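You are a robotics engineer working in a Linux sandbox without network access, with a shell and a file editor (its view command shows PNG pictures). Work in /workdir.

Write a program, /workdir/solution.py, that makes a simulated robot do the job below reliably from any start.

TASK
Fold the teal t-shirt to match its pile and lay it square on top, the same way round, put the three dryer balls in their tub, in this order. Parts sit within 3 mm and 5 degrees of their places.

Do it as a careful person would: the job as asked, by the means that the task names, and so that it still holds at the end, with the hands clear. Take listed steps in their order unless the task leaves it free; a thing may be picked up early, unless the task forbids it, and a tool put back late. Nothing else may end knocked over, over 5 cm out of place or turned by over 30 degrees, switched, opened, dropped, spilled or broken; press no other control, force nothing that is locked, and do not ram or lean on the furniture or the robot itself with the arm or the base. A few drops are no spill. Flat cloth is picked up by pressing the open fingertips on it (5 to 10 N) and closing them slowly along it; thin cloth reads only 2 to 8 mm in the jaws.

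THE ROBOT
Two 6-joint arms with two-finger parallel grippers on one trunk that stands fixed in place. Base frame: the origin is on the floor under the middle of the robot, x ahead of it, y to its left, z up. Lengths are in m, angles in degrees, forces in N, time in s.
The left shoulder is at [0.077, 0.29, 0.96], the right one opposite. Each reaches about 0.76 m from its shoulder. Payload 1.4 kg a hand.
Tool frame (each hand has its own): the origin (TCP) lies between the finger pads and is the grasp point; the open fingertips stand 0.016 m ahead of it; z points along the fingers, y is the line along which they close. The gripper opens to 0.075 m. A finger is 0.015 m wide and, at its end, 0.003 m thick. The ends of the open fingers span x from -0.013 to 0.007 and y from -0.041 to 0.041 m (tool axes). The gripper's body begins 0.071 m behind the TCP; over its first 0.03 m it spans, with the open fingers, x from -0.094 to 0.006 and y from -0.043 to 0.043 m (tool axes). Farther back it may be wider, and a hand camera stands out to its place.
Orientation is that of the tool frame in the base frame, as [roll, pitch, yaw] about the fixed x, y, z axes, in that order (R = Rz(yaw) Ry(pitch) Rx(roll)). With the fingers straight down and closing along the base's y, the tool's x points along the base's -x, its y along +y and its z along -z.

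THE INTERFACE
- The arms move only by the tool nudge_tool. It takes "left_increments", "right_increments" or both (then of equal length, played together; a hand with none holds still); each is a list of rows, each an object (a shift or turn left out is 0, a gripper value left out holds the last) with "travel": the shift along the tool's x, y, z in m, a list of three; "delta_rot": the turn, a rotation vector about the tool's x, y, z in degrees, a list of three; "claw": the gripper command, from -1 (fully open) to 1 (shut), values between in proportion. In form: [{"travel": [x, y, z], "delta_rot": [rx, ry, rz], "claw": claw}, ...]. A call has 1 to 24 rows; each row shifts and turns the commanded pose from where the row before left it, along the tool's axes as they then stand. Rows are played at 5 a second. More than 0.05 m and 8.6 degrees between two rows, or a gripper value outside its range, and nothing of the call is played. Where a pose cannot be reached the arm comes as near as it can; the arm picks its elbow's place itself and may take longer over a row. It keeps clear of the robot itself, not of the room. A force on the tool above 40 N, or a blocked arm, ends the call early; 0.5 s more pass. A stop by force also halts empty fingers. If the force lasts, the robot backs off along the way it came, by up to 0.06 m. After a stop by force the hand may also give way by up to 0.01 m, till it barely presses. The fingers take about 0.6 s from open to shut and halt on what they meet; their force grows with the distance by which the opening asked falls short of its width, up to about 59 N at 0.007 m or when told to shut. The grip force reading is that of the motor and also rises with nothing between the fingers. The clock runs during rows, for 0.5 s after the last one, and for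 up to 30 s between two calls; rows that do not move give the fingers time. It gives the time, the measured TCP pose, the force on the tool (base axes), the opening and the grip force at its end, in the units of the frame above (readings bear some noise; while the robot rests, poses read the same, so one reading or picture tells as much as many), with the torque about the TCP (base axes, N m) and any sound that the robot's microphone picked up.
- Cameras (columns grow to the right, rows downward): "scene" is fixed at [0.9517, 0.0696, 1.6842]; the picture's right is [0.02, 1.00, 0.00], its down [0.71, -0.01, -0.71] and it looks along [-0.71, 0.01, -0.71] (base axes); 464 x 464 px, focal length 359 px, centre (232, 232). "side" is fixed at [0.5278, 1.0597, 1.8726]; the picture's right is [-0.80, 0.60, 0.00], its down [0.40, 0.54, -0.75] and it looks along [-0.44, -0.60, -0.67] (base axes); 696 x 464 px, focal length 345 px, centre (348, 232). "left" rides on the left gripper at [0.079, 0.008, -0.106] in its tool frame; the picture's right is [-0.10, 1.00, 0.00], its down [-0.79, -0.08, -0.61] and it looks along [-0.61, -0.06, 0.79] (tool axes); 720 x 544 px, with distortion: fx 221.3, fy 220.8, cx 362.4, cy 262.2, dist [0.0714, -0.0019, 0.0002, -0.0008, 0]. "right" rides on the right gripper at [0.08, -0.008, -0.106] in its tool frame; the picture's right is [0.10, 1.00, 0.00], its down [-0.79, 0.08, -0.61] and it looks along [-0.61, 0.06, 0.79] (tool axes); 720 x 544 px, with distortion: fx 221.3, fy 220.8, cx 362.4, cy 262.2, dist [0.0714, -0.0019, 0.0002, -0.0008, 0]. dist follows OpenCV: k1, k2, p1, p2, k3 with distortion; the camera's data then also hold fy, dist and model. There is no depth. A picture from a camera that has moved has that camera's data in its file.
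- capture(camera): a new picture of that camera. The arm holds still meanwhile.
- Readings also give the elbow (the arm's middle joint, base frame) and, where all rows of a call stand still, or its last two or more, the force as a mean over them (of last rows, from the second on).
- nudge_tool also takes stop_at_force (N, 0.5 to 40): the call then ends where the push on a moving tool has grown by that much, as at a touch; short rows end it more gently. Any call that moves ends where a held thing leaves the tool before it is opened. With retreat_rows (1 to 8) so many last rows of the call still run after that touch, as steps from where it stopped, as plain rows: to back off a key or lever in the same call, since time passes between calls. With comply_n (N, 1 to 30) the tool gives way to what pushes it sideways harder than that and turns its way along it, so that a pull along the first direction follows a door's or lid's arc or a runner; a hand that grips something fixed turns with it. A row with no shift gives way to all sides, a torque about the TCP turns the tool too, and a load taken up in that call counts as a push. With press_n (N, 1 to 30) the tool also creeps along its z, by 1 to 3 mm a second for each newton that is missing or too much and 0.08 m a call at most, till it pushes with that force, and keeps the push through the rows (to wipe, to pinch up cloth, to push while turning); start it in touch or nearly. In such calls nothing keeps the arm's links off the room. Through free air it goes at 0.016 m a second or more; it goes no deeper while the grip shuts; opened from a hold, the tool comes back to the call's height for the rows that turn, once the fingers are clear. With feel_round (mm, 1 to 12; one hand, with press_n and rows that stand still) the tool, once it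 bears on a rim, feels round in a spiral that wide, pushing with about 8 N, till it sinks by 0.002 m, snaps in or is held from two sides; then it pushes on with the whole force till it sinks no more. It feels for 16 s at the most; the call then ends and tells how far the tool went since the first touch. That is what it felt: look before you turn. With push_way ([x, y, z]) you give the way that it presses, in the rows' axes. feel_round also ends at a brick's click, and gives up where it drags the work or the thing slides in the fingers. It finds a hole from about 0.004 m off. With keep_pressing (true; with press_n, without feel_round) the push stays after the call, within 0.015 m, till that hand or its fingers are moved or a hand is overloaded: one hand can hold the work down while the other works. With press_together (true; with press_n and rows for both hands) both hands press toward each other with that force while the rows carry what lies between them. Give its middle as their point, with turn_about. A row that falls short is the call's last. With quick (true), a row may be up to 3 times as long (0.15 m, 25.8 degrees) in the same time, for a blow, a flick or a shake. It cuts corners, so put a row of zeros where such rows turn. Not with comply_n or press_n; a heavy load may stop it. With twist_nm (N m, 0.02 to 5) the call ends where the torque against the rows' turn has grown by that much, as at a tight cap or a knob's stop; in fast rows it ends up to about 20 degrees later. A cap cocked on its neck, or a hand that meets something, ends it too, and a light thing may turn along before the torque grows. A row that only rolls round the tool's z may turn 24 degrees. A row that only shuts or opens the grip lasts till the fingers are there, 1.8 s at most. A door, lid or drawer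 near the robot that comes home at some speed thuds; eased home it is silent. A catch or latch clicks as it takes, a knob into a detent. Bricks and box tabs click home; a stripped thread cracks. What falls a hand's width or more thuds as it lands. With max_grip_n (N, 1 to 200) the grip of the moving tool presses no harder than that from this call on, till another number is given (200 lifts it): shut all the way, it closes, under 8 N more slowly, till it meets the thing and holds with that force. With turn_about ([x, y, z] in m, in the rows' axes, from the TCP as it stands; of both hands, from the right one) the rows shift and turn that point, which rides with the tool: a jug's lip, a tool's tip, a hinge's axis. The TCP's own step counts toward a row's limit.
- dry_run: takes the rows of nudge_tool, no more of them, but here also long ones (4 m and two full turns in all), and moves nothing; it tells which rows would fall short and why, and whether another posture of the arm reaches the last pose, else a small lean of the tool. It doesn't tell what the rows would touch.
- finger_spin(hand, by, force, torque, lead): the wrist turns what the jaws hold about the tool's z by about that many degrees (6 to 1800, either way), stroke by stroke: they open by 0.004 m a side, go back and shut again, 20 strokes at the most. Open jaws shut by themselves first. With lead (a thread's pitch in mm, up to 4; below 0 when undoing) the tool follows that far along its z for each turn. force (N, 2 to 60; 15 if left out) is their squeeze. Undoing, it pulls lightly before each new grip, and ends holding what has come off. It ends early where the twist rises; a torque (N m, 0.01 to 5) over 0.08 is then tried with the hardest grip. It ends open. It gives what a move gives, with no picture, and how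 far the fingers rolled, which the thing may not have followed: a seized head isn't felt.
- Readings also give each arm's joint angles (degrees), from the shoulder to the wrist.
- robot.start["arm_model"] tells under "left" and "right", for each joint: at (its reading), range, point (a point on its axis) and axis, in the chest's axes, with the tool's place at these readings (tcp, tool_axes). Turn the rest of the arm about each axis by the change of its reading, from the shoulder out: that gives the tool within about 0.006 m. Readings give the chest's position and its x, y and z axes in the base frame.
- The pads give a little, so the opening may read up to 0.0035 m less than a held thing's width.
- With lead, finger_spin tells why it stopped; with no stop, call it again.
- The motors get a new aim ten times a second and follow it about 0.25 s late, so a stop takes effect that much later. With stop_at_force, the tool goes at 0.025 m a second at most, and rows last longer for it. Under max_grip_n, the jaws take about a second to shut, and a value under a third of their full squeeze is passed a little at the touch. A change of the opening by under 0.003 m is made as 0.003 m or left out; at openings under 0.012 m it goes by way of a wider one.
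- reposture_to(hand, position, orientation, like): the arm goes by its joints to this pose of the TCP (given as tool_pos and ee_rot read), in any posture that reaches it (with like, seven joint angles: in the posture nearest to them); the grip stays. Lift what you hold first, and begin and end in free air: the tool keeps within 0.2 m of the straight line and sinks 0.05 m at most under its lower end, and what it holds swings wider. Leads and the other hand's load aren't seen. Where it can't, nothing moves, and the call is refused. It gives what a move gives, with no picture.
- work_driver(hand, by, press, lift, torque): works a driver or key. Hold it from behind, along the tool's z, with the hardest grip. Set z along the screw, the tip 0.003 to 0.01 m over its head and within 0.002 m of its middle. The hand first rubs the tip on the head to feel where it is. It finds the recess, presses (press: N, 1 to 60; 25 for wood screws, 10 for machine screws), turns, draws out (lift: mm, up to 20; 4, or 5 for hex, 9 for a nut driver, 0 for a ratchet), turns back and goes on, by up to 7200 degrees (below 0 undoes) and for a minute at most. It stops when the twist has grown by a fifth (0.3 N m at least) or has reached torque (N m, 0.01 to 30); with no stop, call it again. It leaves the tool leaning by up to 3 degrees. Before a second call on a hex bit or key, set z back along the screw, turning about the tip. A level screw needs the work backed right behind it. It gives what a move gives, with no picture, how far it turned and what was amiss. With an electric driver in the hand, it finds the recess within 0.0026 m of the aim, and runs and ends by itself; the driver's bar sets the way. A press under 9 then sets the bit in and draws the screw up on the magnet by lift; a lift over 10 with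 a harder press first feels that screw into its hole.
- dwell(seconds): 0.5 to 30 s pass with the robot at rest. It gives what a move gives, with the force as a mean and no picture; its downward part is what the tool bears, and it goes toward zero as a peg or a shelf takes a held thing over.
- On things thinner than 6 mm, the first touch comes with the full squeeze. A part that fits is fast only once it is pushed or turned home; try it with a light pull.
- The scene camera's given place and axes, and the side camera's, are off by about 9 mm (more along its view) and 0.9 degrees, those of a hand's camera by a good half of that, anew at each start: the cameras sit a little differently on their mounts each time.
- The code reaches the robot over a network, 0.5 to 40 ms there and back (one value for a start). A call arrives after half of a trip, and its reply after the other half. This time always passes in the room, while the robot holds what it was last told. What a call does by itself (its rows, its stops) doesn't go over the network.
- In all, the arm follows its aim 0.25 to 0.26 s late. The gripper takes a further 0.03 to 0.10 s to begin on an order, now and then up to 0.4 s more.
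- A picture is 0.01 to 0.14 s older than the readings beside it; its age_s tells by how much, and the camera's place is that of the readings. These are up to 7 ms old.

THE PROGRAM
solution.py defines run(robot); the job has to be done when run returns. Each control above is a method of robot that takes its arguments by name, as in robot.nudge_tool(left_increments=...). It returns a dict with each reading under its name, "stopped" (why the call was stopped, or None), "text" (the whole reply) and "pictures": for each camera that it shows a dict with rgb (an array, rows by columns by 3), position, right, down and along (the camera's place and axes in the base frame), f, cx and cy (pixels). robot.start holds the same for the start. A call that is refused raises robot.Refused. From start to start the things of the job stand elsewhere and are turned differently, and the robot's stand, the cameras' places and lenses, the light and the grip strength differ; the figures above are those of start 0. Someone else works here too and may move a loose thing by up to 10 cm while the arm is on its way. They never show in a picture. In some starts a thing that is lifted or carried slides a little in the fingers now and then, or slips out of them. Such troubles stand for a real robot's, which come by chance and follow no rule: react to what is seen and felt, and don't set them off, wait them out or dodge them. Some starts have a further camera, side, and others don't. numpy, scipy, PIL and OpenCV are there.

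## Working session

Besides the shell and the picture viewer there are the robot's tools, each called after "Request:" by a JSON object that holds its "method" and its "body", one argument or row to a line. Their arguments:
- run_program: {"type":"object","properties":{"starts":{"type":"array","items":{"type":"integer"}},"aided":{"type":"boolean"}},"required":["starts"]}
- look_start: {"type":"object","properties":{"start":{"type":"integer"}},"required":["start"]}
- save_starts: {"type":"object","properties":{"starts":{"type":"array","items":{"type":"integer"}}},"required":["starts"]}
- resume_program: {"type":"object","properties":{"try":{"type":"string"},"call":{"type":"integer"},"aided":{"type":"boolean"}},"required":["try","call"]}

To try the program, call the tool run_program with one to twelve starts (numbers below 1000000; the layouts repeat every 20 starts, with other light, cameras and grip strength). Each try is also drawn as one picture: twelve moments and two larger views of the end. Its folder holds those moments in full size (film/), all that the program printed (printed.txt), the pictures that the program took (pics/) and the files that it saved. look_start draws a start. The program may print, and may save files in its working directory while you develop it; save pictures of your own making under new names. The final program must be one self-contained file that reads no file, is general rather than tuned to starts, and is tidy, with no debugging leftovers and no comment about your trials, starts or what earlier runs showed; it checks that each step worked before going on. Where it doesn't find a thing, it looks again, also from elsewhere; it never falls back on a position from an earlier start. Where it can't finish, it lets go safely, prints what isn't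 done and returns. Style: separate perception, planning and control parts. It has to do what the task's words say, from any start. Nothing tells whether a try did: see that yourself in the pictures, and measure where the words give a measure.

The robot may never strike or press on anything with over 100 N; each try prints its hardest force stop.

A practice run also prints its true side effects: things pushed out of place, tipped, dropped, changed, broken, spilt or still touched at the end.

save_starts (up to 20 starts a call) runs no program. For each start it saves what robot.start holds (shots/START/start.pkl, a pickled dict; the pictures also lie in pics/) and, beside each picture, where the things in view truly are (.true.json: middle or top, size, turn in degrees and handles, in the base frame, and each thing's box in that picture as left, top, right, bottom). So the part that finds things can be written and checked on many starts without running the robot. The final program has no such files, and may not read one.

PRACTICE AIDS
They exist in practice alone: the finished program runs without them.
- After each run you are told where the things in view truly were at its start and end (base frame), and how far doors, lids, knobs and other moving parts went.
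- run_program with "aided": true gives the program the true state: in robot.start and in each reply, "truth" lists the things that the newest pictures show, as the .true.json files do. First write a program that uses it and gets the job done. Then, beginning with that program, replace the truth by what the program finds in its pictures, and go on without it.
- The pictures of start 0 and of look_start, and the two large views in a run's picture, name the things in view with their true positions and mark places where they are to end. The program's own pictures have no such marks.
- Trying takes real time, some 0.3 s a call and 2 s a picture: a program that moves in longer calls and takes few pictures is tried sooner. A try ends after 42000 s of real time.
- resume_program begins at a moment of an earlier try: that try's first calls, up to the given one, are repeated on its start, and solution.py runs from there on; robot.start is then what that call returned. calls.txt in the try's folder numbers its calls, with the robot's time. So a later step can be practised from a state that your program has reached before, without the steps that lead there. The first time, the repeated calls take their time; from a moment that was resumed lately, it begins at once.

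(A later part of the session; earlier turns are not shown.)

```bash
cd /workdir; cat src/30_motion.py src/32_plans.py src/40_control.py
```

```text
# ======================================================================================
# Planning: what the arms can reach, and the rows that take them there
# ======================================================================================

SHOULDER = {"left": np.array([0.06, 0.3, 0.96]), "right": np.array([0.06, -0.3, 0.96])}
UPPER_ARM, FOREARM, WRIST_LINK = 0.264, 0.252, 0.074
WRIST_IN_TOOL = np.array([-0.0434, 0.0, -0.1666])
CHEST_FRONT, CHEST_TOP = 0.125, 0.97
ROW_TIME = 0.2
# Spheres (x, y, z, radius in the tool frame) that enclose the camera, the gripper's body and the wrist.
HAND_SPHERES = np.array([[0.079, 0, -0.110, 0.026], [-0.066, 0.02, -0.092, 0.030], [-0.066, -0.02, -0.092, 0.030],
                         [-0.020, 0.02, -0.092, 0.030], [-0.020, -0.02, -0.092, 0.030],
                         [-0.043, 0, -0.160, 0.042], [-0.043, 0, -0.230, 0.042]])


def bearing(hand, place):
    place = np.asarray(place)
    return np.degrees(np.arctan2(place[..., 1] - SHOULDER[hand][1], place[..., 0] - SHOULDER[hand][0]))


def reach_margin(hand, places, axes):
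    """Room, in about degrees, that the joints have left at these tool poses; below 0 out of reach."""
    wrist = places + axes @ WRIST_IN_TOOL - SHOULDER[hand]
    radius = np.hypot(wrist[..., 0], wrist[..., 1])
    out = np.stack([wrist[..., 0] / radius, wrist[..., 1] / radius, np.zeros_like(radius)], -1)
    side = np.cross([0, 0, 1.0], out)
    fingers = axes[..., 2]
    swing = np.arcsin(np.clip((fingers * side).sum(-1), -1, 1))
    pitch = np.arctan2((fingers * out).sum(-1), fingers[..., 2]) % (2 * np.pi)
    forward = radius - 0.02 - WRIST_LINK * np.sin(pitch)
    upward = wrist[..., 2] - WRIST_LINK * np.cos(pitch)
    span = np.hypot(forward, upward)
    elbow = np.arccos(np.clip((span ** 2 - UPPER_ARM ** 2 - FOREARM ** 2) / (2 * UPPER_ARM * FOREARM), -1, 1))
    shoulder = np.arctan2(forward, upward) - np.arctan2(FOREARM * np.sin(elbow), UPPER_ARM + FOREARM * np.cos(elbow))
    link = out * np.sin(pitch)[..., None] + np.array([0, 0, 1.0]) * np.cos(pitch)[..., None]
    unrolled = np.cross(side, link)
    roll = np.arctan2((axes[..., 0] * np.cross(fingers, unrolled)).sum(-1), (axes[..., 0] * unrolled).sum(-1))
    joints = np.degrees([1.53 - abs(pitch - shoulder - elbow - 0.24), 1.53 - abs(swing), 2.05 - abs(roll),
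                         shoulder + 1.5, 2.05 - shoulder, 2.75 - elbow])
    return np.minimum(joints.min(0) - 1.0, (UPPER_ARM + FOREARM - 0.006 - span) * 500)


def hand_spheres(places, axes):
    """Centres of the hand's spheres, shaped (..., sphere, 3)."""
    return np.asarray(places)[..., None, :] + np.swapaxes(axes @ HAND_SPHERES[:, :3].T, -1, -2)


def hand_body(place, turn):
    """The hand as an obstacle: spheres (x, y, z, radius)."""
    return list(np.column_stack([hand_spheres(place, turn.as_matrix()), HAND_SPHERES[:, 3]]))


def gap_between_hands(poses):
    """The least gap between the two hands at each of their poses (places, attitudes)."""
    left, right = (hand_spheres(places, turns.as_matrix()) for places, turns in (poses[hand] for hand in HANDS))
    apart = np.linalg.norm(left[..., :, None, :] - right[..., None, :, :], axis=-1)
    return (apart - HAND_SPHERES[:, 3, None] - HAND_SPHERES[:, 3]).min((-1, -2))


def room_for(places, axes, floor, obstacles):
    """The least gap between the hand's body and the floor, the robot's chest or the obstacles (spheres)."""
    centres, radii = hand_spheres(places, axes), HAND_SPHERES[:, 3]
    gaps = [centres[..., 2] - floor + 0.005, np.maximum(centres[..., 0] - CHEST_FRONT, centres[..., 2] - CHEST_TOP)]
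    gaps += [np.linalg.norm(centres - sphere[:3], axis=-1) - sphere[3] for sphere in obstacles]
    return (np.min(gaps, axis=0) - radii).min(-1)


def lean_into_reach(hand, places, wishes):
    """The wished attitudes along a path, each leant out from the shoulder by as little as its reach needs."""
    leans = np.arange(0.0, 131.0, 2.0)
    pivots = -np.stack([-np.sin(np.radians(bearing(hand, places))), np.cos(np.radians(bearing(hand, places))),
                        np.zeros(len(places))], -1)
    turns = Rotation.from_rotvec((pivots[:, None] * leans[:, None]).reshape(-1, 3), degrees=True).as_matrix()
    axes = turns.reshape(len(places), -1, 3, 3) @ wishes.as_matrix()[:, None]
    reachable = reach_margin(hand, places[:, None], axes) > 1.0
    if not reachable.any(1).all():
        raise Trouble(f"the {hand} hand cannot reach {places[~reachable.any(1)][0].round(2)}")
    return Rotation.from_rotvec(pivots * leans[reachable.argmax(1), None], degrees=True) * wishes


def plan_rows(starts, paths, speeds):
    """Poses, one a row, along paths that the hands go together.

    starts: hand -> (place, attitude, wished attitude); paths: hand -> [(place, wished attitude)];
    speeds: m/s for each leg."""
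    shares = np.linspace(0, 1, 13)[1:]
    quick = max(speeds) > 0.24
    steps = np.repeat(speeds, len(shares)) * ROW_TIME
    tracks, durations = {}, np.full(len(steps), 1e-4)
    for hand, path in paths.items():
        place, turn, wish = starts[hand]
        corners = np.array([place] + [point for point, _ in path])
        stations = (np.arange(len(path))[:, None] + shares).ravel()
        places = np.column_stack([np.interp(stations, range(len(corners)), column) for column in corners.T])
        wishes = Slerp(range(len(corners)), Rotation.concatenate([wish] + [w for _, w in path]))(stations)
        turns = Rotation.concatenate([turn, lean_into_reach(hand, places, wishes)])
        places = np.vstack([place, places])
        turned = np.degrees((turns[:-1].inv() * turns[1:]).magnitude())
        durations = np.max([durations, np.linalg.norm(np.diff(places, axis=0), axis=1) / steps,
                            turned / (20.0 if quick else 8.2)], axis=0)
        tracks[hand] = places, turns
    legs = durations.reshape(len(speeds), -1)
    clock = np.r_[0, np.cumsum(legs * (np.ceil(legs.sum(1) - 0.02).clip(1) / legs.sum(1))[:, None])]
    ticks = np.minimum(np.arange(1, round(clock[-1]) + 1), clock[-1])
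    return {hand: (np.column_stack([np.interp(ticks, clock, column) for column in places.T]), Slerp(clock, turns)(ticks))
            for hand, (places, turns) in tracks.items()}, quick


def rows_through(start, places, turns):
    """The steps, in the tool's own axes, from the pose start through these poses."""
    before = Rotation.concatenate([start[1], turns])[:-1].inv()
    travels = before.apply(np.diff(np.vstack([start[0], places]), axis=0))
    return [{"travel": travel.tolist(), "delta_rot": turn.tolist()}
            for travel, turn in zip(travels, (before * turns).as_rotvec(degrees=True))]


def fingertip_offset(axes):
    """From the TCP to the middle of the fingertips' lowest edge."""
    lowest = -0.003 - 0.009 * np.clip(axes[..., 2, 0] / 0.2, -1, 1)
    return axes[..., 0] * lowest[..., None] + axes[..., 2] * 0.016


ATTITUDES = attitude(*[grid.ravel() for grid in np.meshgrid(
    np.arange(-180, 180, 7.5), np.r_[0:46:3, 50:81:6], np.arange(-180, 180, 30.0))])


def rank_attitudes(hand, tip, floor, obstacles, jaws=None, like=None, tilt=1.0, most_lean=80.0, above=0.07):
    """Attitudes for working with the fingertips at tip, and a little above it: a few different ones, the best first.

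    The hand stays clear of the floor and of the obstacles (spheres). Its jaws close about along the heading jaws
    and stand no more than tilt degrees off level; like is an attitude to stay near."""
    turns = ATTITUDES[np.abs(ATTITUDES.as_matrix()[:, 2, 1]) < np.sin(np.radians(tilt)) + 1e-6]
    axes = turns.as_matrix()
    places = tip - fingertip_offset(axes)
    margin = np.minimum(reach_margin(hand, places - [0, 0, 0.012], axes), reach_margin(hand, places + [0, 0, above], axes))
    clearance = room_for(places, axes, floor, obstacles)
    lean, slant = np.degrees(np.arccos(np.clip(-axes[:, 2, 2], -1, 1))), np.degrees(np.arcsin(np.abs(axes[:, 2, 1]).clip(0, 1)))
    roll = wrap(np.degrees(np.arctan2(-axes[:, 1, 0], -axes[:, 0, 0])) - bearing(hand, tip))
    cost = (lean / 25) ** 2 + (slant / 25) ** 2 + (roll / 110) ** 4 + 3 / (1 + margin.clip(0))
    cost += 3 * (1 - clearance / 0.035).clip(0) ** 2
    if jaws is not None:
        cost += (wrap(np.degrees(np.arctan2(axes[:, 1, 1], axes[:, 0, 1])) - jaws, 180) / 25) ** 2
    if like is not None:
        cost += (np.degrees((turns * like.inv()).magnitude()) / 20) ** 2
    cost[(margin < 1.5) | (clearance < 0.012) | (lean > most_lean + 0.5)] = np.inf
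    ranked = []
    while np.isfinite(cost.min()) and len(ranked) < 8:
        ranked.append(turns[cost.argmin()])
        cost[np.degrees((turns * ranked[-1].inv()).magnitude()) < 12] = np.inf
    return ranked


# ======================================================================================
# Planning: where to take hold of the shirt, and where to carry it
# ======================================================================================

PINCH_OPENING, PINCH_LEAN = 0.044, 42.0
SLEEVE_GRIP = 0.2  # from the shirt's middle line, for laying it flat
END_GRIP = 0.08  # from the middle line, for holding the narrow shirt by an end
SIDE = {"left": -1, "right": 1}  # the sign of a hand's side, across a shirt whose collar is toward the robot


@dataclass
class Grip:
    """A pinch at the cloth's outline: one finger goes on the cloth, a bite inward from the edge."""
    edge: np.ndarray
    inward: np.ndarray
    bite: float = 0.026
    like: Rotation = None

    def middle(self, table, turn=None):
        """The place midway between the open fingers, both of which must come down on the table."""
        jaws = self.inward if turn is None else unit(turn.apply([0, 1, 0])[:2])
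        middle = self.edge + self.bite * self.inward - jaws * np.sign(jaws @ self.inward) * PINCH_OPENING / 2
        margin = np.abs(jaws) * PINCH_OPENING / 2 + 0.017
        return np.array([max(middle[0], table.near + margin[0]), min(middle[1], table.left - margin[1])])


def grip_near(cloth, place, **options):
    """A grip at the point of the outline nearest to a place."""
    rim, places = cloth.rim, cloth.places
    edge = rim[np.linalg.norm(rim - place, axis=1).argmin()]
    return Grip(edge, unit(places[np.linalg.norm(places - edge, axis=1) < 0.04].mean(0) - edge), **options)


def grip_at_tip(cloth, place, outward, radius=0.06, **options):
    """A grip at the point that sticks out farthest along outward, near a place."""
    rim = cloth.rim
    apart = np.linalg.norm(rim - place, axis=1)
    rim = rim[apart < max(radius, apart.min() + 0.02)]
    height = rim @ unit(outward)
    return grip_near(cloth, rim[height > height.max() - 0.004].mean(0), **options)


def grip_along(cloth, place, outward, **options):
    """A grip where the line from a place along outward last leaves the cloth."""
    offsets = cloth.rim - place
    edge = cloth.rim[(offsets @ outward - 10 * (np.abs(offsets @ left_of(outward)) - 0.002).clip(0)).argmax()]
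    return Grip(edge, -outward, **options)


def grips_at_tips(cloth, place, count):
    """Grips at points that stick out far from a place, well apart, the farthest first."""
    rim, grips = cloth.rim, []
    while len(rim) and len(grips) < count:
        tip = rim[np.linalg.norm(rim - place, axis=1).argmax()]
        grips.append(grip_at_tip(cloth, tip, tip - place, 0.02))
        rim = rim[np.linalg.norm(rim - tip, axis=1) > 0.05]
    return grips


def grip_at_corner(cloth, spread, corner):
    return grip_at_tip(cloth, spread.place(corner), spread.way_at(corner, (np.sign(corner[0]), -1)))


def sleeve_grips(cloth, spread):
    """Grips at the tops of the sleeves, by hand, if the shirt can be laid front down from them; else None."""
    points = [shoulder_line(side * SLEEVE_GRIP) for side in (-1, 1)]
    grips = sorted((grip_near(cloth, spread.place(point), bite=0.022) for point in points), key=lambda grip: -grip.edge[1])
    across = grips[0].edge - grips[1].edge
    if (spread.overlap > 0.8 and not cloth.shows_print and all(spread.lies_free(point) for point in points)
            and np.linalg.norm(across) > 1.6 * SLEEVE_GRIP and across[1] > 0.18 and spread.way_at(NAPE)[0] < 0):
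        return dict(zip(HANDS, grips))
    return None


def grip_to_start_over(cloth, spread):
    """A grip for the left hand at a tip of the shirt from which it will come to lie the other way up, or more open.

    That is the wearer's right hem corner if the body lies open, and otherwise the tip that the right hand held."""
    corners = [np.array(HEM) * (side, 1) for side in (-1, 1)]
    across = spread.place(corners[0]) - spread.place(corners[1])
    if spread.overlap > 0.8 and np.linalg.norm(across) > 1.8 * HEM[0] and abs(unit(across)[1]) > 0.92:
        wearers_right = left_of(spread.way_at((0.0, 0.1))) * (1 if cloth.shows_print else -1)
        return grip_at_corner(cloth, spread, max(corners, key=lambda corner: spread.place(corner) @ wearers_right))
    return grip_at_tip(cloth, spread.lay.middle - (0, spread.lay.span / 2), (0.3, -1.0))


def hem_grips(cloth, body, side, first):
    """Grips at one side of the shirt's hem, from first above the hem on, each nearer to the robot than the last."""
    return [grip_along(cloth, body.place(up - body.length / 2, 0), side * left_of(body.way), bite=0.022)
            for up in np.arange(first, 0.13, 0.015)]


def end_grips(cloth, box, end, lean):
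    """Grips, by hand, at one end (1 or -1) of a narrow shirt that lies away from the robot, the hands back to back."""
    grips = sorted((grip_along(cloth, box.place(0, side * END_GRIP), end * box.way, bite=0.03) for side in (-1, 1)),
                   key=lambda grip: -grip.edge[1])
    for hand, grip in zip(HANDS, grips):
        grip.like = attitude(heading_of(grip.inward) + 85 * SIDE[hand], lean)
    return dict(zip(HANDS, grips))


@dataclass
class Flap:
    """A part of one side of the shirt, from low to high above the hem, and whether it is held at its tip."""
    side: int
    low: float
    high: float
    by_tip: bool


FLAPS = [Flap(1, 0.02, 0.12, False), Flap(-1, 0.02, 0.12, False), Flap(1, 0.24, 0.46, True), Flap(-1, 0.24, 0.46, True),
         Flap(1, 0.1, 0.26, True), Flap(-1, 0.1, 0.26, True)]
HEM_TAPER, FOLD_ROUNDING, FOLD_TOLERANCE = 0.012, 0.004, 0.022


def fold_line(body, width, places):
    """How far from the middle line the sides are to be folded at these places; the hem ends up a little narrower."""
    return width / 2 - HEM_TAPER * np.clip(0.7 - body.local(places)[..., 0] / body.length * 1.4, 0, 1.2) / 1.2


def overhang(body, width, flap, places):
    """How far places stick out over the fold line on a flap's side."""
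    return flap.side * body.local(places)[..., 1] - fold_line(body, width, places)


def flap_grips(cloth, body, width, flap):
    """Grips for folding a flap in, the best first; none if it lies within the fold line."""
    rim = cloth.rim
    up = body.local(rim)[:, 0] + body.length / 2
    rim = rim[(up > flap.low) & (up < flap.high)]
    excess = overhang(body, width, flap, rim)
    if not len(rim) or excess.max() < FOLD_TOLERANCE:
        return []
    if flap.by_tip:
        return [grip_near(cloth, rim[excess > excess.max() - 0.004].mean(0))]
    return [grip for grip in hem_grips(cloth, body, flap.side, 0.035)
            if overhang(body, width, flap, grip.edge) > 0.7 * excess.max()]


def fold_arc(start, end, base):
    """Places that carry a pinched edge over to the far side of a fold without dragging what lies flat."""
    half = distance(start, end) / 2
    return [at(start + share * (end - start), base + max(0.85 * half * height, 0.022))
            for share, height in ((0.2, 0.55), (0.5, 1.0), (0.8, 0.6), (1.0, 0.0))]


def carry_pose(hand, tip, heading, lean, floor, obstacles):
    """A pose with the fingertips at tip and the fingers about down at this heading, as far as reach and room allow."""
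    out = bearing(hand, tip)
    wish = attitude(out + np.clip(wrap(heading - out), -95, 95), lean)
    place = tip - fingertip_offset(wish.as_matrix())
    for _ in range(2):
        turn = lean_into_reach(hand, place[None], Rotation.concatenate([wish]))[0]
        place = tip - fingertip_offset(turn.as_matrix())
    if room_for(place, turn.as_matrix(), floor, obstacles) > 0.012:
        return place, wish
    for turn in rank_attitudes(hand, tip, floor, obstacles, like=turn, tilt=90, above=0.03):
        return tip - fingertip_offset(turn.as_matrix()), turn
    raise Trouble(f"the {hand} hand has no room at {tip.round(2)}")


def pair_places(middle, span, way, height):
    """Places of both hands, span apart and square to a way, the left hand on its left."""
    return {hand: at(middle - SIDE[hand] * left_of(way) * span / 2, height) for hand in HANDS}


# ======================================================================================
# Planning: the balls
# ======================================================================================

def ball_spheres(balls):
    return [np.r_[ball, BALL_RADIUS] for ball in balls]


def rim_spheres(tub):
    corners = tub.corners(-0.01)
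    return [np.r_[place, tub.height - 0.012, 0.012] for first, second in zip(corners, np.roll(corners, 1, axis=0))
            for place in np.linspace(first, second, 5, endpoint=False)]


def free_spots(tub, inside):
    """Places over the tub at which to let a ball go, those clear of the balls in it and near the robot first."""
    spread = tub.width / 2 - BALL_RADIUS - 0.014
    spots = [tub.place(along, across) for along in (-spread, 0, spread) for across in (-spread, spread, 0)]
    return sorted(spots, key=lambda spot: -min([distance(spot, ball[:2]) for ball in inside] + [2.2 * BALL_RADIUS]))


# ======================================================================================
# Control: the arms and their fingers
# ======================================================================================

FULL_OPENING = 0.075
MOST_ROWS = 24


def claw_for(opening):
    return float(np.clip(1 - 2 * opening / FULL_OPENING, -1, 1))


class Arms:
    """Moves the hands to places in the base frame, keeping track of the poses they were last told."""

    def __init__(self, robot):
        self.robot = robot
        self.reading = robot.start
        self.aim, self.wish = {}, {}
        self.settled = True
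        self.aim_where_they_are(HANDS)

    def place(self, hand):
        return np.array(self.reading[f"{hand}_tool_pos"], float)

    def turn(self, hand):
        return Rotation.from_euler("xyz", self.reading[f"{hand}_ee_rot"], degrees=True)

    def tip(self, hand):
        return self.place(hand) + fingertip_offset(self.turn(hand).as_matrix())

    def heading(self, hand):
        return heading_of(self.turn(hand).apply([0, 1, 0])) - 90

    def opening(self, hand):
        return self.reading[f"{hand}_gripper_width"]

    def lag(self, hand):
        """How far the hand stands off the place it was told."""
        return self.place(hand) - self.aim[hand][0]

    def aim_where_they_are(self, hands):
        for hand in hands:
            self.aim[hand], self.wish[hand] = (self.place(hand), self.turn(hand)), self.turn(hand)

    def plan(self, paths, speed):
        """Poses, one a row, for paths of places or of (place, attitude); a place alone keeps the attitude."""
        full = {}
        for hand, path in paths.items():
            full[hand], wish = [], self.wish[hand]
            for point in path:
                place, wish = point if isinstance(point, tuple) else (point, wish)
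                full[hand].append((np.array(place, float), wish))
        legs = len(next(iter(full.values())))
        poses, quick = plan_rows({hand: (*self.aim[hand], self.wish[hand]) for hand in paths}, full,
                                 np.broadcast_to(speed, legs))
        if gap_between_hands({**self.aim, **poses}).min() < min(0.003, gap_between_hands(self.aim) - 0.003):
            raise Trouble("the hands would meet")
        return poses, {hand: path[-1][1] for hand, path in full.items()}, quick

    def can_go(self, paths):
        try:
            poses, rows = self.plan(paths, 0.3)[0], {}
            for hand, (places, turns) in poses.items():
                some = np.unique(np.linspace(0, len(places) - 1, MOST_ROWS).round().astype(int))
                rows[f"{hand}_increments"] = rows_through(self.aim[hand], places[some], turns[some])
            return "fall short" not in self.robot.dry_run(**rows)["text"]
        except (Trouble, self.robot.Refused):
            return False

    def move(self, paths, speed=0.5, opening=None, rest=0):
        poses, wishes, quick = self.plan(paths, speed)
        rows = {hand: rows_through(self.aim[hand], *poses[hand]) for hand in poses}
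        count = len(next(iter(rows.values())))
        for hand in rows:
            if opening is not None:
                rows[hand][0]["claw"] = claw_for(opening)
            rows[hand] += [{"travel": [0.0, 0.0, 0.0]}] * rest
        for first in range(0, count + rest, MOST_ROWS):
            self.send({hand: rows[hand][first:first + MOST_ROWS] for hand in rows}, **({"quick": True} if quick else {}))
            last = min(first + MOST_ROWS, count) - 1
            for hand, (places, turns) in poses.items():
                self.aim[hand] = places[last], turns[last]
        self.wish.update(wishes)

    def rise(self, hands, height):
        """Lift hands straight up; if the planner finds no way, as far as they will go."""
        try:
            self.move({hand: [self.aim[hand][0] + (0, 0, min(0.03, height / 2)), self.aim[hand][0] + (0, 0, height)]
                       for hand in hands}, (0.15, 0.45))
        except Trouble:
            for hand in hands:
                back = 0.15 * unit(SHOULDER[hand] - self.place(hand)) * (1, 1, 0)
                with suppress(Trouble):
                    self.send({hand: [{"travel": self.aim[hand][1].inv().apply((back + (0, 0, 1)) * height / 5).tolist()}] * 5})
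                self.aim_where_they_are([hand])

    def swing_to(self, hand, place, turn, opening):
        """Take an empty hand to a pose in free air; by its joints if it cannot go straight."""
        try:
            self.move({hand: [(place, turn)]}, 0.7, opening)
        except Trouble:
            self.call(self.robot.reposture_to, [hand], hand=hand, position=[float(value) for value in place],
                      orientation=turn.as_euler("xyz", degrees=True).tolist(), like=self.robot.start[f"{hand}_joint angles"])
            self.aim[hand], self.wish[hand] = (np.array(place, float), turn), turn
            self.grip([hand], opening)

    def grip(self, hands, opening, **options):
        self.send({hand: [{"claw": claw_for(opening)}] for hand in hands}, **options)

    def settle(self):
        if not self.settled:
            self.reading, self.settled = self.robot.dwell(seconds=0.5), True

    def send(self, rows, **options):
        self.call(self.robot.nudge_tool, rows, **{f"{hand}_increments": rows[hand] for hand in rows}, **options)

    def call(self, control, hands, **arguments):
        try:
            self.reading, self.settled = control(**arguments), False
        except self.robot.Refused as refusal:
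            raise Trouble(f"a move was refused: {refusal}") from refusal
        if self.reading["stopped"] or "out of reach" in self.reading["text"]:
            self.aim_where_they_are(hands)
            raise Trouble(self.reading["stopped"] or "a hand fell short of its aim")
```

```bash
cd /workdir; cat src/50_handling.py
```

```text
# ======================================================================================
# Control: looking about
# ======================================================================================

# Poses (place, lean) from which a hand's camera shows its side of the table: the usual two, then two more.
LOOKOUTS = {"left": [((0.42, 0.22, 1.07), 22), ((0.25, 0.22, 1.05), 13), ((0.3, 0.02, 1.08), 20), ((0.3, 0.45, 1.08), 20)],
            "right": [((0.42, -0.25, 1.07), 22), ((0.26, -0.36, 1.07), 19), ((0.3, -0.5, 1.08), 20), ((0.3, -0.15, 1.08), 20)]}
PARKING = {"left": ((0.3, 0.48, 1.05), 15), "right": LOOKOUTS["right"][1]}
FINGER_LENGTH = 0.016


class Scout:
    """Looks about, and keeps what is known of the table and of the things that stand on it."""

    def __init__(self, robot, arms):
        self.arms, self.eyes = arms, Eyes(robot, arms)
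        self.start_views = {hand: View(robot.start["pictures"][hand], arms.place(hand), arms.turn(hand), arms.opening(hand))
                            for hand in HANDS}
        self.table = self.pile = self.tub = None
        self.balls = []

    def go(self, hand, place, lean):
        """Take an empty hand up and to a pose high over the table."""
        arms = self.arms
        if self.table and arms.tip(hand)[2] < self.table.height + 0.1:
            arms.rise([hand], 0.11)
        if distance(arms.aim[hand][0], place) > 0.005:
            arms.swing_to(hand, place, attitude(0, lean), FULL_OPENING)

    def make_way(self, hand):
        """Park the other hand; this one first, if it is the farther over on the wrong side."""
        other = OTHER[hand]
        if self.arms.place(hand)[1] * SIDE[hand] > max(self.arms.place(other)[1] * SIDE[other], 0.1):
            self.go(hand, *PARKING[hand])
        self.go(other, *PARKING[other])

    def find(self, hand, finder):
        """What finder makes of a hand's views from its usual lookouts or, failing that, from more of them; else None."""
        self.make_way(hand)
        views, found = [], None
        for lookout in LOOKOUTS[hand]:
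            self.go(hand, *lookout)
            views.append(self.eyes.look(hand))
            found = finder(views) if len(views) > 1 else None
            if found:
                break
        return found or None

    def calibrate(self):
        views = {hand: [self.start_views[hand]] for hand in HANDS}
        for index in (0, 1):
            self.arms.move({hand: [(LOOKOUTS[hand][index][0], attitude(0, LOOKOUTS[hand][index][1]))] for hand in HANDS},
                           0.7, FULL_OPENING)
            for hand in HANDS:
                views[hand].append(self.eyes.shoot(hand))
        for hand in HANDS:
            self.eyes.calibrate(hand, views[hand])
        return views["left"][1:], views["right"][1:]

    def survey(self):
        """Put the cameras right, and find the table, the pile, the balls and the tub."""
        left, right = self.calibrate()
        height = find_table_height(left + right)
        table = find_table(left + right, height) or self.find("right", lambda views: find_table(left + views, height))
        pile = find_pile(right, height + 0.03) or self.find("right", lambda views: find_pile(views, height + 0.03))
        if table is None or pile is None:
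            raise Trouble("the table with the balls, or the pile, is not in sight")
        rgb, seen = from_above(left, WORK_AREA, height)
        bare = places_of(WORK_AREA, morph(WORK_AREA, is_wood(rgb) & seen, cv2.MORPH_ERODE, 0.07))
        spot = bare[np.linalg.norm(bare - (table.near + 0.18, table.left - 0.15), axis=1).argmin()]
        heights = self.feel_heights({"left": at(spot, height), "right": at(pile.middle, pile.height)})
        self.table = find_table(left + right + list(self.start_views.values()), heights["left"]) or table
        self.pile = find_pile(right, heights["right"]) or pile
        self.balls, self.tub = find_balls(right, self.table.height + BALL_HEIGHT), find_tub(right, self.table)

    def feel_heights(self, places):
        """Lower the fingers onto surfaces that are about at these places; gives the surfaces' heights."""
        arms, heights = self.arms, {}
        arms.move({hand: [(place + (0, 0, 0.12), attitude(bearing(hand, place), 8)), place + (0, 0, 0.04)]
                   for hand, place in places.items()}, (0.5, 0.15), opening=0.02, rest=1)
        sag = {hand: arms.lag(hand)[2] for hand in places}
        for _ in range(12):
            arms.move({hand: [arms.aim[hand][0] - (0, 0, 0.007)] for hand in places if hand not in heights}, 0.035)
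            heights.update({hand: arms.place(hand)[2] - FINGER_LENGTH for hand in places
                            if hand not in heights and arms.lag(hand)[2] - sag[hand] > 0.007})
            if len(heights) == len(places):
                break
        arms.rise(places, 0.12)
        if len(heights) < len(places):
            raise Trouble("there is no surface where one was seen")
        return heights

    def shirt_in(self, views, thickness=0.004):
        """The largest teal thing on the table to the left of the pile; None if there is none."""
        beside_pile = WORK_AREA.points(0)[..., 1] > self.pile.corners(0.03)[:, 1].max()
        cloths = find_cloths(views, self.table.height + thickness, within=self.table.cells(WORK_AREA) & beside_pile)
        return cloths[0] if cloths else None

    def look_at_shirt(self, thickness=0.004):
        cloth = self.find("left", lambda views: self.shirt_in(views, thickness))
        if cloth is None:
            raise Trouble("the shirt is not in sight")
        return cloth

    def look_at_pile(self):
        pile = self.find("right", lambda views: find_pile(views, self.pile.height))
        if pile is None:
            raise Trouble("the pile is not in sight")
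        self.pile = pile
        return pile

    def look_closer(self, hand, place, cloth):
        """How far from this place the part of the shirt that was seen there shows to the hand above it."""
        grid = Grid(place - 0.12, place + 0.12)
        around = np.linalg.norm(grid.points(0)[..., :2] - place, axis=-1) < 0.065
        within = grid.place(np.moveaxis(np.indices(grid.shape), 0, -1))
        for near in find_cloths([self.eyes.look(hand)], cloth.height, grid, 0.0005, cloth.grid.value(cloth.seen, within))[:1]:
            shift, misfit = find_shift(cloth, near, around, 0.024)
            if misfit < 0.22:
                return shift
        raise Trouble("the shirt is no longer where it was seen")

    def floor_at(self, place):
        return self.pile.height if self.pile.outside(place) < 0.03 else self.table.height

    def obstacles(self):
        return ball_spheres(self.balls) + (rim_spheres(self.tub) if self.tub else [])


# ======================================================================================
# Control: handling cloth
# ======================================================================================

HOVER, PRESS = 0.07, 0.009
LEAST_HOLD = 0.0008


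class Handler:
    """The ways in which the hands take, carry and lay cloth."""

    def __init__(self, arms, scout):
        self.arms, self.scout = arms, scout
        self.holding = set()

    def holds(self, hand):
        return self.arms.opening(hand) > LEAST_HOLD

    def headings(self):
        return {hand: self.arms.heading(hand) for hand in self.holding}

    def span(self):
        return distance(self.arms.tip("left")[:2], self.arms.tip("right")[:2])

    def over(self, grip, turn, height):
        """The TCP's place when the fingertips stand this high over a grip."""
        middle = grip.middle(self.scout.table, turn)
        return at(middle, self.scout.floor_at(middle) + height) - fingertip_offset(turn.as_matrix())

    def choose_grip(self, hand, grips, others=()):
        """The first of these grips that a hand can get at from where it is, and its attitude there; else None."""
        obstacles = self.scout.obstacles() + list(others)
        if OTHER[hand] in self.holding:
            obstacles += hand_body(*self.arms.aim[OTHER[hand]])
        for grip in grips:
            middle = grip.middle(self.scout.table)
            floor = self.scout.floor_at(middle)
            for turn in rank_attitudes(hand, at(middle, floor), floor, obstacles, heading_of(grip.inward), grip.like,
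                                       most_lean=PINCH_LEAN):
                if self.arms.can_go({hand: [(self.over(grip, turn, height), turn) for height in (0.15, HOVER, -PRESS)]}):
                    return grip, turn
        return None

    def approach(self, choices):
        """Bring each hand over the first of its grips that it can get at; gives these grips and the attitudes."""
        chosen, bodies = {}, []
        for hand, grips in choices.items():
            if OTHER[hand] not in self.holding | set(chosen):
                self.scout.make_way(hand)
            chosen[hand] = self.choose_grip(hand, grips, bodies)
            if chosen[hand] is None:
                raise OutOfReach(f"the {hand} hand cannot get at the shirt")
            grip, turn = chosen[hand]
            self.arms.move({hand: [(self.over(grip, turn, height), turn) for height in (0.15, HOVER)]}, (0.6, 0.3), PINCH_OPENING)
            bodies = hand_body(self.over(grip, turn, 0), turn)
        return chosen

    def pinch(self, choices, cloth):
        """Take the cloth with each hand at one of its grips; gives the places of this sighting that the hands then hold."""
        arms, chosen = self.arms, self.approach(choices)
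        held, empty = {}, list(chosen)
        for deeper in (0.0, 0.008, 0.016):
            shifts, paths = {}, {}
            for hand in empty:
                grip, turn = chosen[hand]
                shifts[hand] = self.scout.look_closer(hand, grip.edge, cloth)
                grip = replace(grip, edge=grip.edge + shifts[hand], bite=grip.bite + deeper)
                paths[hand] = [self.over(grip, turn, height) for height in (0.018, -PRESS - deeper / 3)]
            arms.move(paths, (0.14, 0.034))
            self.holding |= set(empty)
            arms.grip(empty, 0.0)
            held.update({hand: arms.tip(hand)[:2] - shifts[hand] for hand in empty})
            empty = [hand for hand in empty if not self.holds(hand)]
            if not empty:
                return held
            self.holding -= set(empty)
            arms.rise(empty, 0.025)
            arms.move({hand: [self.over(*chosen[hand], HOVER)] for hand in empty}, 0.2, PINCH_OPENING)
        raise Trouble(f"the {empty[0]} hand gets no cloth between its fingers")

    def carry(self, routes, speeds, headings, lean=0.0):
        """Take the holding hands along the first route that they can go: stations, each a place for every hand's fingertips."""
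        scout = self.scout
        for stations in routes:
            try:
                paths = {hand: [carry_pose(hand, station[hand], headings[hand], lean, scout.floor_at(station[hand]),
                                           scout.obstacles()) for station in stations] for hand in stations[0]}
            except Trouble:
                continue
            if self.arms.can_go(paths):
                self.arms.move(paths, speeds)
                if not all(self.holds(hand) for hand in self.holding):
                    raise Trouble("the shirt has slipped out of a hand")
                return stations
        raise Trouble("the hands cannot carry the shirt that way")

    def let_go(self):
        hands, self.holding = sorted(self.holding), set()
        if hands:
            with suppress(Trouble):
                self.arms.grip(hands, 0.03)
            self.arms.rise(hands, 0.12)

    def put_down(self):
        """Lower whatever the hands still hold onto the free part of the table, and let go."""
        arms, table = self.arms, self.scout.table
        with suppress(Trouble):
            for hand in [hand for hand in self.holding if not self.holds(hand)]:
                self.holding.remove(hand)
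                self.scout.go(hand, *PARKING[hand])
            tips = {hand: arms.tip(hand) for hand in self.holding}
            middle = np.mean(list(tips.values()) or [at(table.board, 0)], axis=0)
            if middle[2] > table.height + 0.12:
                spot = np.array([table.near + 0.17, table.right + (0.28 if "left" in tips else 0.19)])
                highs = table.height + np.array([0.55, 0.45, 0.35]) if middle[1] < table.right + 0.12 else [middle[2]]
                self.carry(([{hand: place + tip - middle for hand, tip in tips.items()}
                             for place in (at(middle, high), at(spot, high), at(spot, table.height + 0.09))] for high in highs),
                           0.3, self.headings())
        self.let_go()

    def trail_out(self):
        """Hang the shirt from the left hand and draw it out along the table, which leaves its lowest tip at the far end."""
        table, start = self.scout.table, self.arms.tip("left")
        first, last = np.array([table.near + 0.12, table.right + 0.02]), np.array([table.near + 0.19, table.left - 0.06])
        path = [at((start[:2] + first) / 2, table.height + 0.45), at(first, table.height + 0.6),
                at(last - (0, 0.04), table.height + 0.06), at(last, table.height + 0.02)]
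        self.carry([[{"left": place} for place in path]], (0.45, 0.45, 0.3, 0.15), self.headings())

    def hang(self, side, depth, widest):
        """Lift the shirt clear with both hands and draw it taut; gives the hands' span and their headings."""
        table, arms, span = self.scout.table, self.arms, self.span()
        swing = 90 - heading_of(arms.tip("left") - arms.tip("right"))
        headings = {hand: heading + swing for hand, heading in self.headings().items()}
        middle, height = np.array([table.near + 0.14, side]), table.height + depth + 0.05
        lifted = {hand: arms.tip(hand) + (0, 0, 0.09) for hand in HANDS}
        self.carry([[lifted]], 0.2, self.headings())
        self.carry([[pair_places(middle, span, AHEAD, height)]], 0.4, headings)
        while span < widest:
            span += 0.02
            self.carry([[pair_places(middle, span, AHEAD, height)]], 0.1, headings)
            if span - self.span() > 0.014:
                return self.span(), headings
        return span, headings

    def lay_down(self, hung, side, depth, starts, ends, drop):
        """Lay the hanging shirt on the table by drawing it from one of starts to one of ends, measured ahead of the robot."""
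        (span, headings), floor = hung, self.scout.table.height
        way = np.sign(ends[0] - starts[0])
        routes = ([pair_places(np.array([ahead, side]), span, AHEAD, floor + height) for ahead, height in
                   ((start, depth + 0.04), (start + 0.09 * way, depth - 0.03), (end - 0.04 * way, drop + 0.05), (end, drop))]
                  for end in ends for start in starts)
        last = self.carry(routes, (0.3, 0.24, 0.24, 0.12), headings)[-1]
        self.let_go()
        return Lay((last["left"] + last["right"])[:2] / 2, span, -way * AHEAD)
```

```bash
cd /workdir; cat src/60_job.py
```

```text
# ======================================================================================
# The job: the shirt
# ======================================================================================

COLLAR_ROOM = 0.015  # from the table's edge to the flat shirt's shoulders
HEM_PULL, HANGING_SLACK = 0.3, 0.11  # the hem's distance from the lifted shoulders, and the lift that the sag takes up
END_LEAN = 24.0
FOLD_TRIES = 2
EXTRA_WIDTH, EXTRA_LENGTH = 0.006, 0.014  # of the folded shirt, over the outline of the pile's rounded top


class ShirtJob:
    """Folds the shirt and lays it on the pile. Each step looks first, and gives the step that is to follow."""

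    def __init__(self, arms, scout, handler):
        self.arms, self.scout, self.handler = arms, scout, handler
        self.first_grip = self.lay = self.body = self.sighting = None

    @property
    def middle_line(self):
        return self.scout.table.right + SLEEVE_TIP[0] - 0.004

    def run(self):
        """Go through the steps, trying again or starting over after trouble; tells whether the shirt got done."""
        step, failures, starts = self.open_up, 0, 1
        for _ in range(90):
            try:
                following, failures = step(), 0
            except Trouble as trouble:
                print(f"{step.__name__}: {trouble}")
                self.handler.put_down()
                again = failures < 2 and not isinstance(trouble, OutOfReach)
                following, failures = (step, failures + 1) if again else (self.open_up, 0)
            if following is None:
                return True
            starts += following == self.open_up and failures == 0
            if starts > 9:
                break
            step = following
        return False

    def start_over(self, reason, grip=None):
        print(f"starting over: {reason}")
        self.first_grip = grip
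        return self.open_up

    def open_up(self):
        """Get hold of two tips of the shirt that lie far apart, and lay it out doubled between them."""
        scout, handler, table = self.scout, self.handler, self.scout.table
        first, self.first_grip = self.first_grip, None
        cloth = scout.find("left", scout.shirt_in)
        if cloth is None:
            return self.fetch
        middle = cloth.places.mean(0)
        grips = [first] if first else []
        grips += sorted(grips_at_tips(cloth, middle, 10), key=lambda grip: grip.edge[0] > middle[0] + 0.03)
        for pick in range(4):
            try:
                held = handler.pinch({"left": grips}, cloth)["left"]
            except OutOfReach:
                return self.fetch
            by_corner = pick > 0 or first is not None and distance(held, first.edge) < 0.05
            handler.trail_out()
            scout.go("right", (table.near + 0.07, table.right + 0.03, table.height + 0.31), 16)
            cloth = scout.shirt_in([scout.eyes.look("right")])
            if cloth is None:
                raise Trouble("the shirt is not in sight")
            grips = grips_at_tips(cloth, self.arms.tip("left")[:2], 3)
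            long_enough = distance(grips[0].edge, self.arms.tip("left")[:2]) > NECK[1] - 0.01 * pick
            if by_corner and long_enough and handler.choose_grip("right", grips[:1]):
                break
            handler.let_go()
        else:
            raise Trouble("no two tips of the shirt could be had")
        handler.pinch({"right": grips[:1]}, cloth)
        side = table.left - 0.3
        hung = handler.hang(side, 0.38, 0.56)
        self.lay = handler.lay_down(hung, side, 0.35, table.near + np.array([-0.03, 0.0, 0.03]),
                                    table.near + np.array([0.39, 0.375, 0.36]), 0.03)
        return self.lay_flat

    def fetch(self):
        """Bring the shirt back to the free part of the table from where only the right hand reaches it."""
        scout, handler = self.scout, self.handler
        cloths = scout.find("right", lambda views: find_cloths(views, scout.pile.height, within=scout.table.cells(WORK_AREA)))
        if cloths is None:
            raise Trouble("the shirt is not in sight")
        cloth = max(cloths, key=lambda cloth: (scout.pile.outside(cloth.places) > 0.01).sum())
        grips = grips_at_tips(cloth, scout.pile.middle, 8)
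        handler.pinch({"right": [replace(grip, bite=0.04) for grip in grips]}, cloth)
        handler.carry([[{"right": self.arms.tip("right") + (0, 0, 0.2)}]], 0.24, handler.headings())
        handler.put_down()
        return self.open_up

    def lay_flat(self):
        """Take the shirt by the tops of its sleeves and lay it front down, its collar hanging over the near edge."""
        scout, handler, table = self.scout, self.handler, self.scout.table
        cloth = scout.look_at_shirt()
        spread = find_spread(cloth, self.lay)
        grips = sleeve_grips(cloth, spread)
        if grips is None:
            return self.start_over("the shirt does not lie open with its back up", grip_to_start_over(cloth, spread))
        handler.pinch({hand: [grip] for hand, grip in grips.items()}, cloth)
        depth = shoulder_line(SLEEVE_GRIP)[1] + 0.01
        hung = handler.hang(self.middle_line, depth, 2 * SLEEVE_GRIP + 0.01)
        self.lay = handler.lay_down(hung, self.middle_line, depth, table.near + np.arange(0.49, 0.38, -0.015),
                                    table.near + np.array([0.006, 0.02, 0.035]), 0.012)
        return self.draw_up

    def flaw_of_flat(self, cloth, flat):
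        if cloth.shows_print:
            return "the shirt lies front up"
        return "the shirt does not lie flat" if flat.overlap < 0.84 else None

    def draw_up(self):
        """Draw the shirt away by its hem until its collar lies on the table too."""
        scout, handler, arms = self.scout, self.handler, self.arms
        cloth = scout.look_at_shirt()
        flat = find_flat(cloth)
        flaw = self.flaw_of_flat(cloth, flat)
        if flaw:
            return self.start_over(flaw, grip_to_start_over(cloth, flat))
        body = flat.outline()
        shoulders = np.mean([flat.place(shoulder_line(side * END_GRIP))[0] for side in (-1, 1)])
        pull = scout.table.near + COLLAR_ROOM - shoulders - 0.008
        if pull > 0.012:
            corners = sorted((np.array(HEM) * (side, 1) for side in (-1, 1)), key=lambda corner: -flat.place(corner)[1])
            handler.pinch({hand: [grip_at_corner(cloth, flat, corner)] + hem_grips(cloth, body, SIDE[hand], 0.025)
                           for hand, corner in zip(HANDS, corners)}, cloth)
            starts = {hand: arms.tip(hand) + (0, 0, 0.025) for hand in HANDS}
            handler.carry(([starts, {hand: starts[hand] + (pull - cut, -0.004 * SIDE[hand], 0) for hand in HANDS}]
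                           for cut in np.arange(0, pull, 0.01)), 0.1, handler.headings())
            handler.let_go()
        return self.measure

    def measure(self):
        cloth = self.scout.look_at_shirt()
        flat = find_flat(cloth)
        flaw = self.flaw_of_flat(cloth, flat)
        if flaw:
            return self.start_over(flaw, grip_to_start_over(cloth, flat))
        self.body, self.sighting = flat.outline(), cloth
        return self.fold_sides

    def follow_body(self):
        """Look at the partly folded shirt and move its body along if it has shifted; None if it is no longer flat."""
        cloth = self.scout.look_at_shirt()
        shift = find_drift(self.sighting, cloth)[0]
        self.body, self.sighting = replace(self.body, middle=self.body.middle + shift), cloth
        core = cloth.grid.paint(replace(self.body, length=self.body.length - 0.1, width=0.13).corners())
        return cloth if cloth.mask[core].mean() > 0.95 else None

    def fold_sides(self):
        """Fold both sides in, flap by flap, to the width of the pile."""
        scout, handler, width = self.scout, self.handler, self.scout.pile.width + EXTRA_WIDTH
        tries = [0] * len(FLAPS)
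        while True:
            cloth = self.follow_body()
            if cloth is None:
                return self.start_over("the shirt no longer lies flat")
            choices = [flap_grips(cloth, self.body, width, flap) if count < FOLD_TRIES else [] for flap, count in zip(FLAPS, tries)]
            index = next((index for index, grips in enumerate(choices) if grips), None)
            if index is None:
                return self.fold_across
            tries[index] += 1
            flap, grips = FLAPS[index], choices[index]
            hand = "right" if flap.side > 0 and distance(grips[0].edge, SHOULDER["right"][:2]) < 0.48 else "left"
            held = handler.pinch({hand: grips}, cloth)[hand]
            start = self.arms.tip(hand)[:2]
            stroke = 2 * max(overhang(self.body, width, flap, held), 0.015) - FOLD_ROUNDING
            arc = fold_arc(start, start - flap.side * stroke * left_of(self.body.way), scout.table.height)
            handler.carry([[{hand: place} for place in arc]], 0.16, handler.headings())
            handler.let_go()

    def fold_across(self):
        """Lift the shoulders, which draws the hem into reach, and lay them over onto the hem."""
        scout, handler, arms, floor = self.scout, self.handler, self.arms, self.scout.table.height
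        cloth = self.follow_body()
        strip = cloth and box_along(cloth.places, self.body.way, floor + 0.006)
        if cloth is None or abs(strip.width - scout.pile.width) > 0.05 or cloth.match(strip) < 0.8:
            return self.start_over("the sides did not fold straight")
        held = handler.pinch({hand: [grip] for hand, grip in end_grips(cloth, strip, 1, END_LEAN).items()}, cloth)
        beyond = strip.length / 2 - strip.local((held["left"] + held["right"]) / 2)[0]
        start, span, headings = (arms.tip("left") + arms.tip("right"))[:2] / 2, handler.span() + 0.003, handler.headings()

        def station(ahead, height):
            return pair_places(start - ahead * strip.way, span, -strip.way, floor + height)

        handler.carry([[station(0, strip.length - beyond - HEM_PULL + HANGING_SLACK)]], 0.2, headings, END_LEAN)
        axis = replace(strip, middle=start)
        hem = find_hem([scout.eyes.look(hand) for hand in HANDS], axis, -HEM_PULL)
        top = scout.pile.length + EXTRA_LENGTH
        end = (HEM_PULL if hem is None else -hem) - strip.length + 2 * top + 0.014 - beyond
        radius = top - beyond
        handler.carry(([station(end - cut - radius, 0.88 * radius), station(end - cut - 0.4 * radius, 0.42 * radius),
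                        station(end - cut, 0.03)] for cut in (0, 0.01, 0.02, 0.03)), 0.16, headings, END_LEAN)
        handler.let_go()
        return self.stack

    def stack(self):
        """Take the folded shirt by its fold, carry it over the balls, and lay it on the pile from the collar end on."""
        scout, handler, arms = self.scout, self.handler, self.arms
        pile = scout.look_at_pile()
        cloth = scout.look_at_shirt(0.012)
        packet = box_around(cloth.places, AHEAD, cloth.height)
        if max(abs(packet.length - pile.length), abs(packet.width - pile.width)) > 0.06 or cloth.match(packet) < 0.8:
            return self.start_over("the folded shirt does not match the pile")
        held = handler.pinch({hand: [grip] for hand, grip in end_grips(cloth, packet, -1, END_LEAN).items()}, cloth)
        hold = packet.local((held["left"] + held["right"]) / 2)
        start, span = (arms.tip("left") + arms.tip("right"))[:2] / 2, handler.span() + 0.003
        depth, turn = packet.length / 2 - hold[0], heading_of(pile.way) - heading_of(packet.way)
        handler.carry([[pair_places(start + ahead * depth * packet.way, span, packet.way, height) for ahead, height in
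                        ((0.5, scout.table.height + 0.8 * depth), (0.3, pile.height + depth + 0.07))]],
                      0.2, handler.headings(), END_LEAN)
        headings = {hand: heading + turn for hand, heading in handler.headings().items()}

        def station(ahead, height):
            return pair_places(pile.place(*hold) + ahead * pile.way, span, pile.way, pile.height + height)

        handler.carry(([station(0.04, depth + 0.08), station(far, depth + 0.02), station(far, depth - 0.02),
                        station(0.35 * far, 0.5 * depth), station(0.015, 0.05), station(0, 0.018)]
                       for far in np.arange(depth + 0.02, depth - 0.08, -0.01)), (0.24, 0.15, 0.12, 0.12, 0.12, 0.12), headings, END_LEAN)
        handler.let_go()
        return self.check_stack

    def check_stack(self):
        scout, pile = self.scout, self.scout.pile
        cloths = scout.find("right", lambda views: find_cloths(views, pile.height + 0.01))
        tops = [cloth for cloth in cloths or [] if pile.outside(cloth.places.mean(0)) < 0]
        if not tops or pile.outside(tops[0].rim).max() > 0.06:
            return self.start_over("the shirt does not lie square on the pile")
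        return None


# ======================================================================================
# The job: the balls
# ======================================================================================

BALL_COUNT, BALL_SQUEEZE = 3, 15.0
RELEASE_HEIGHT = 0.018  # of a ball's middle over the tub's rim, so that the fingers open above the rim


class BallJob:
    """Puts the balls in their tub."""

    def __init__(self, arms, scout):
        self.arms, self.scout = arms, scout

    def run(self):
        """Move ball after ball, looking in between; gives the number of balls that are not seen in the tub."""
        missing = BALL_COUNT
        for _ in range(10):
            try:
                loose, inside = self.look()
                missing = max(BALL_COUNT - len(inside), len(loose))
                if not loose:
                    break
                self.move_ball(loose, inside)
            except Trouble as trouble:
                print(f"balls: {trouble}")
                self.set_down()
        return missing

    def look(self):
        """The balls outside the tub, the nearest first, and those in it."""
        scout, table = self.scout, self.scout.table
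        scout.make_way("right")
        scout.go("right", at((scout.tub.middle if scout.tub else table.board) - (0.18, 0.02), table.height + 0.26), 20)
        close = [scout.eyes.look("right")]
        scout.tub = find_tub(close, table) or scout.find("right", lambda views: find_tub(views, table))
        if scout.tub is None:
            raise Trouble("the tub is not in sight")
        inside = [ball for ball in find_balls(close, table.height + BALL_HEIGHT) if scout.tub.outside(ball) < 0]
        loose = []

        def all_found(views):
            loose[:] = [ball for ball in find_balls(views, table.height + BALL_HEIGHT) if scout.tub.outside(ball) > 0.005
                        and ball[0] > table.near]
            return len(loose) + len(inside) >= BALL_COUNT

        if not scout.find("right", all_found) and not loose:
            scout.find("left", all_found)
        return sorted(loose, key=lambda ball: ball[0]), inside

    def reach(self, hand, place, obstacles, **options):
        """An attitude in which a hand can come down on a place; None if there is none."""
        floor = self.scout.table.height + BALL_HEIGHT - BALL_RADIUS
        for turn in rank_attitudes(hand, place - (0, 0, 0.012), floor, obstacles, **options):
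            if self.arms.can_go({hand: [(place + (0, 0, height), turn) for height in (0.12, 0.0)]}):
                return turn
        return None

    def move_ball(self, loose, inside):
        arms, scout, ball = self.arms, self.scout, loose[0]
        obstacles = ball_spheres(loose[1:] + inside) + rim_spheres(scout.tub)
        hand = "right" if ball[1] < 0.08 else "left"
        scout.make_way(hand)
        nearest = min((sphere[:2] for sphere in obstacles), key=lambda place: distance(place, ball[:2]))
        turn = self.reach(hand, ball, obstacles, jaws=heading_of(nearest - ball[:2]) + 90 if distance(nearest, ball[:2]) < 0.07 else None)
        if turn is None:
            raise Trouble("a ball is out of reach")
        arms.move({hand: [(ball + (0, 0, 0.14), turn), ball + (0, 0, HOVER)]}, (0.5, 0.24), FULL_OPENING)
        seen = find_balls([scout.eyes.look(hand)], ball[2], Grid(ball[:2] - 0.07, ball[:2] + 0.07))
        near = [other for other in seen if distance(other, ball) < 0.025]
        if not near:
            raise Trouble("a ball is no longer where it was seen")
        ball = near[0] - arms.lag(hand)
        arms.move({hand: [ball + (0, 0, 0.045), ball]}, 0.1)
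        arms.grip([hand], 0.0, max_grip_n=BALL_SQUEEZE)
        self.check_hold(hand)
        arms.move({hand: [ball + (0, 0, 0.1)]}, 0.2)
        for spot in free_spots(scout.tub, inside):
            spot = at(spot, scout.tub.height + RELEASE_HEIGHT)
            turn = self.reach(hand, spot, obstacles, like=arms.wish[hand], tilt=40)
            if turn is not None:
                break
        else:
            raise Trouble("the tub is out of reach")
        arms.move({hand: [(spot + (0, 0, 0.05), turn)]}, 0.2, rest=1)
        self.check_hold(hand)
        arms.move({hand: [spot - arms.lag(hand)]}, 0.08)
        arms.grip([hand], 2 * BALL_RADIUS + 0.012)
        arms.rise([hand], 0.1)

    def holds(self, hand):
        return 1.4 * BALL_RADIUS < self.arms.opening(hand) < 2.3 * BALL_RADIUS

    def check_hold(self, hand):
        if not self.holds(hand):
            raise Trouble("the ball is not between the fingers")

    def set_down(self):
        """Put a ball that is still in a hand down on the bare table."""
        arms, table = self.arms, self.scout.table
        for hand in filter(self.holds, HANDS):
            spot = np.array([table.near + 0.12, table.board[1] + 0.08, table.height + BALL_RADIUS + 0.003])
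            with suppress(Trouble):
                arms.rise([hand], 0.08)
                arms.move({hand: [(spot + (0, 0, 0.12), attitude(bearing(hand, spot), 6)), spot]}, (0.2, 0.1))
                arms.grip([hand], FULL_OPENING)


def run(robot):
    arms = Arms(robot)
    scout = Scout(robot, arms)
    handler = Handler(arms, scout)
    undone = ["the shirt is not folded and on its pile", "the balls are not in their tub"]
    try:
        scout.survey()
        if ShirtJob(arms, scout, handler).run():
            missing = BallJob(arms, scout).run()
            undone = [f"{missing} of the balls are not seen in the tub"] if missing else []
    except Trouble as trouble:
        print(trouble)
    handler.let_go()
    with suppress(Trouble):
        scout.make_way("right")
        scout.make_way("left")
    print("Not done: " + "; ".join(undone) if undone else "Done: the shirt lies on its pile and the balls are in their tub.")
```

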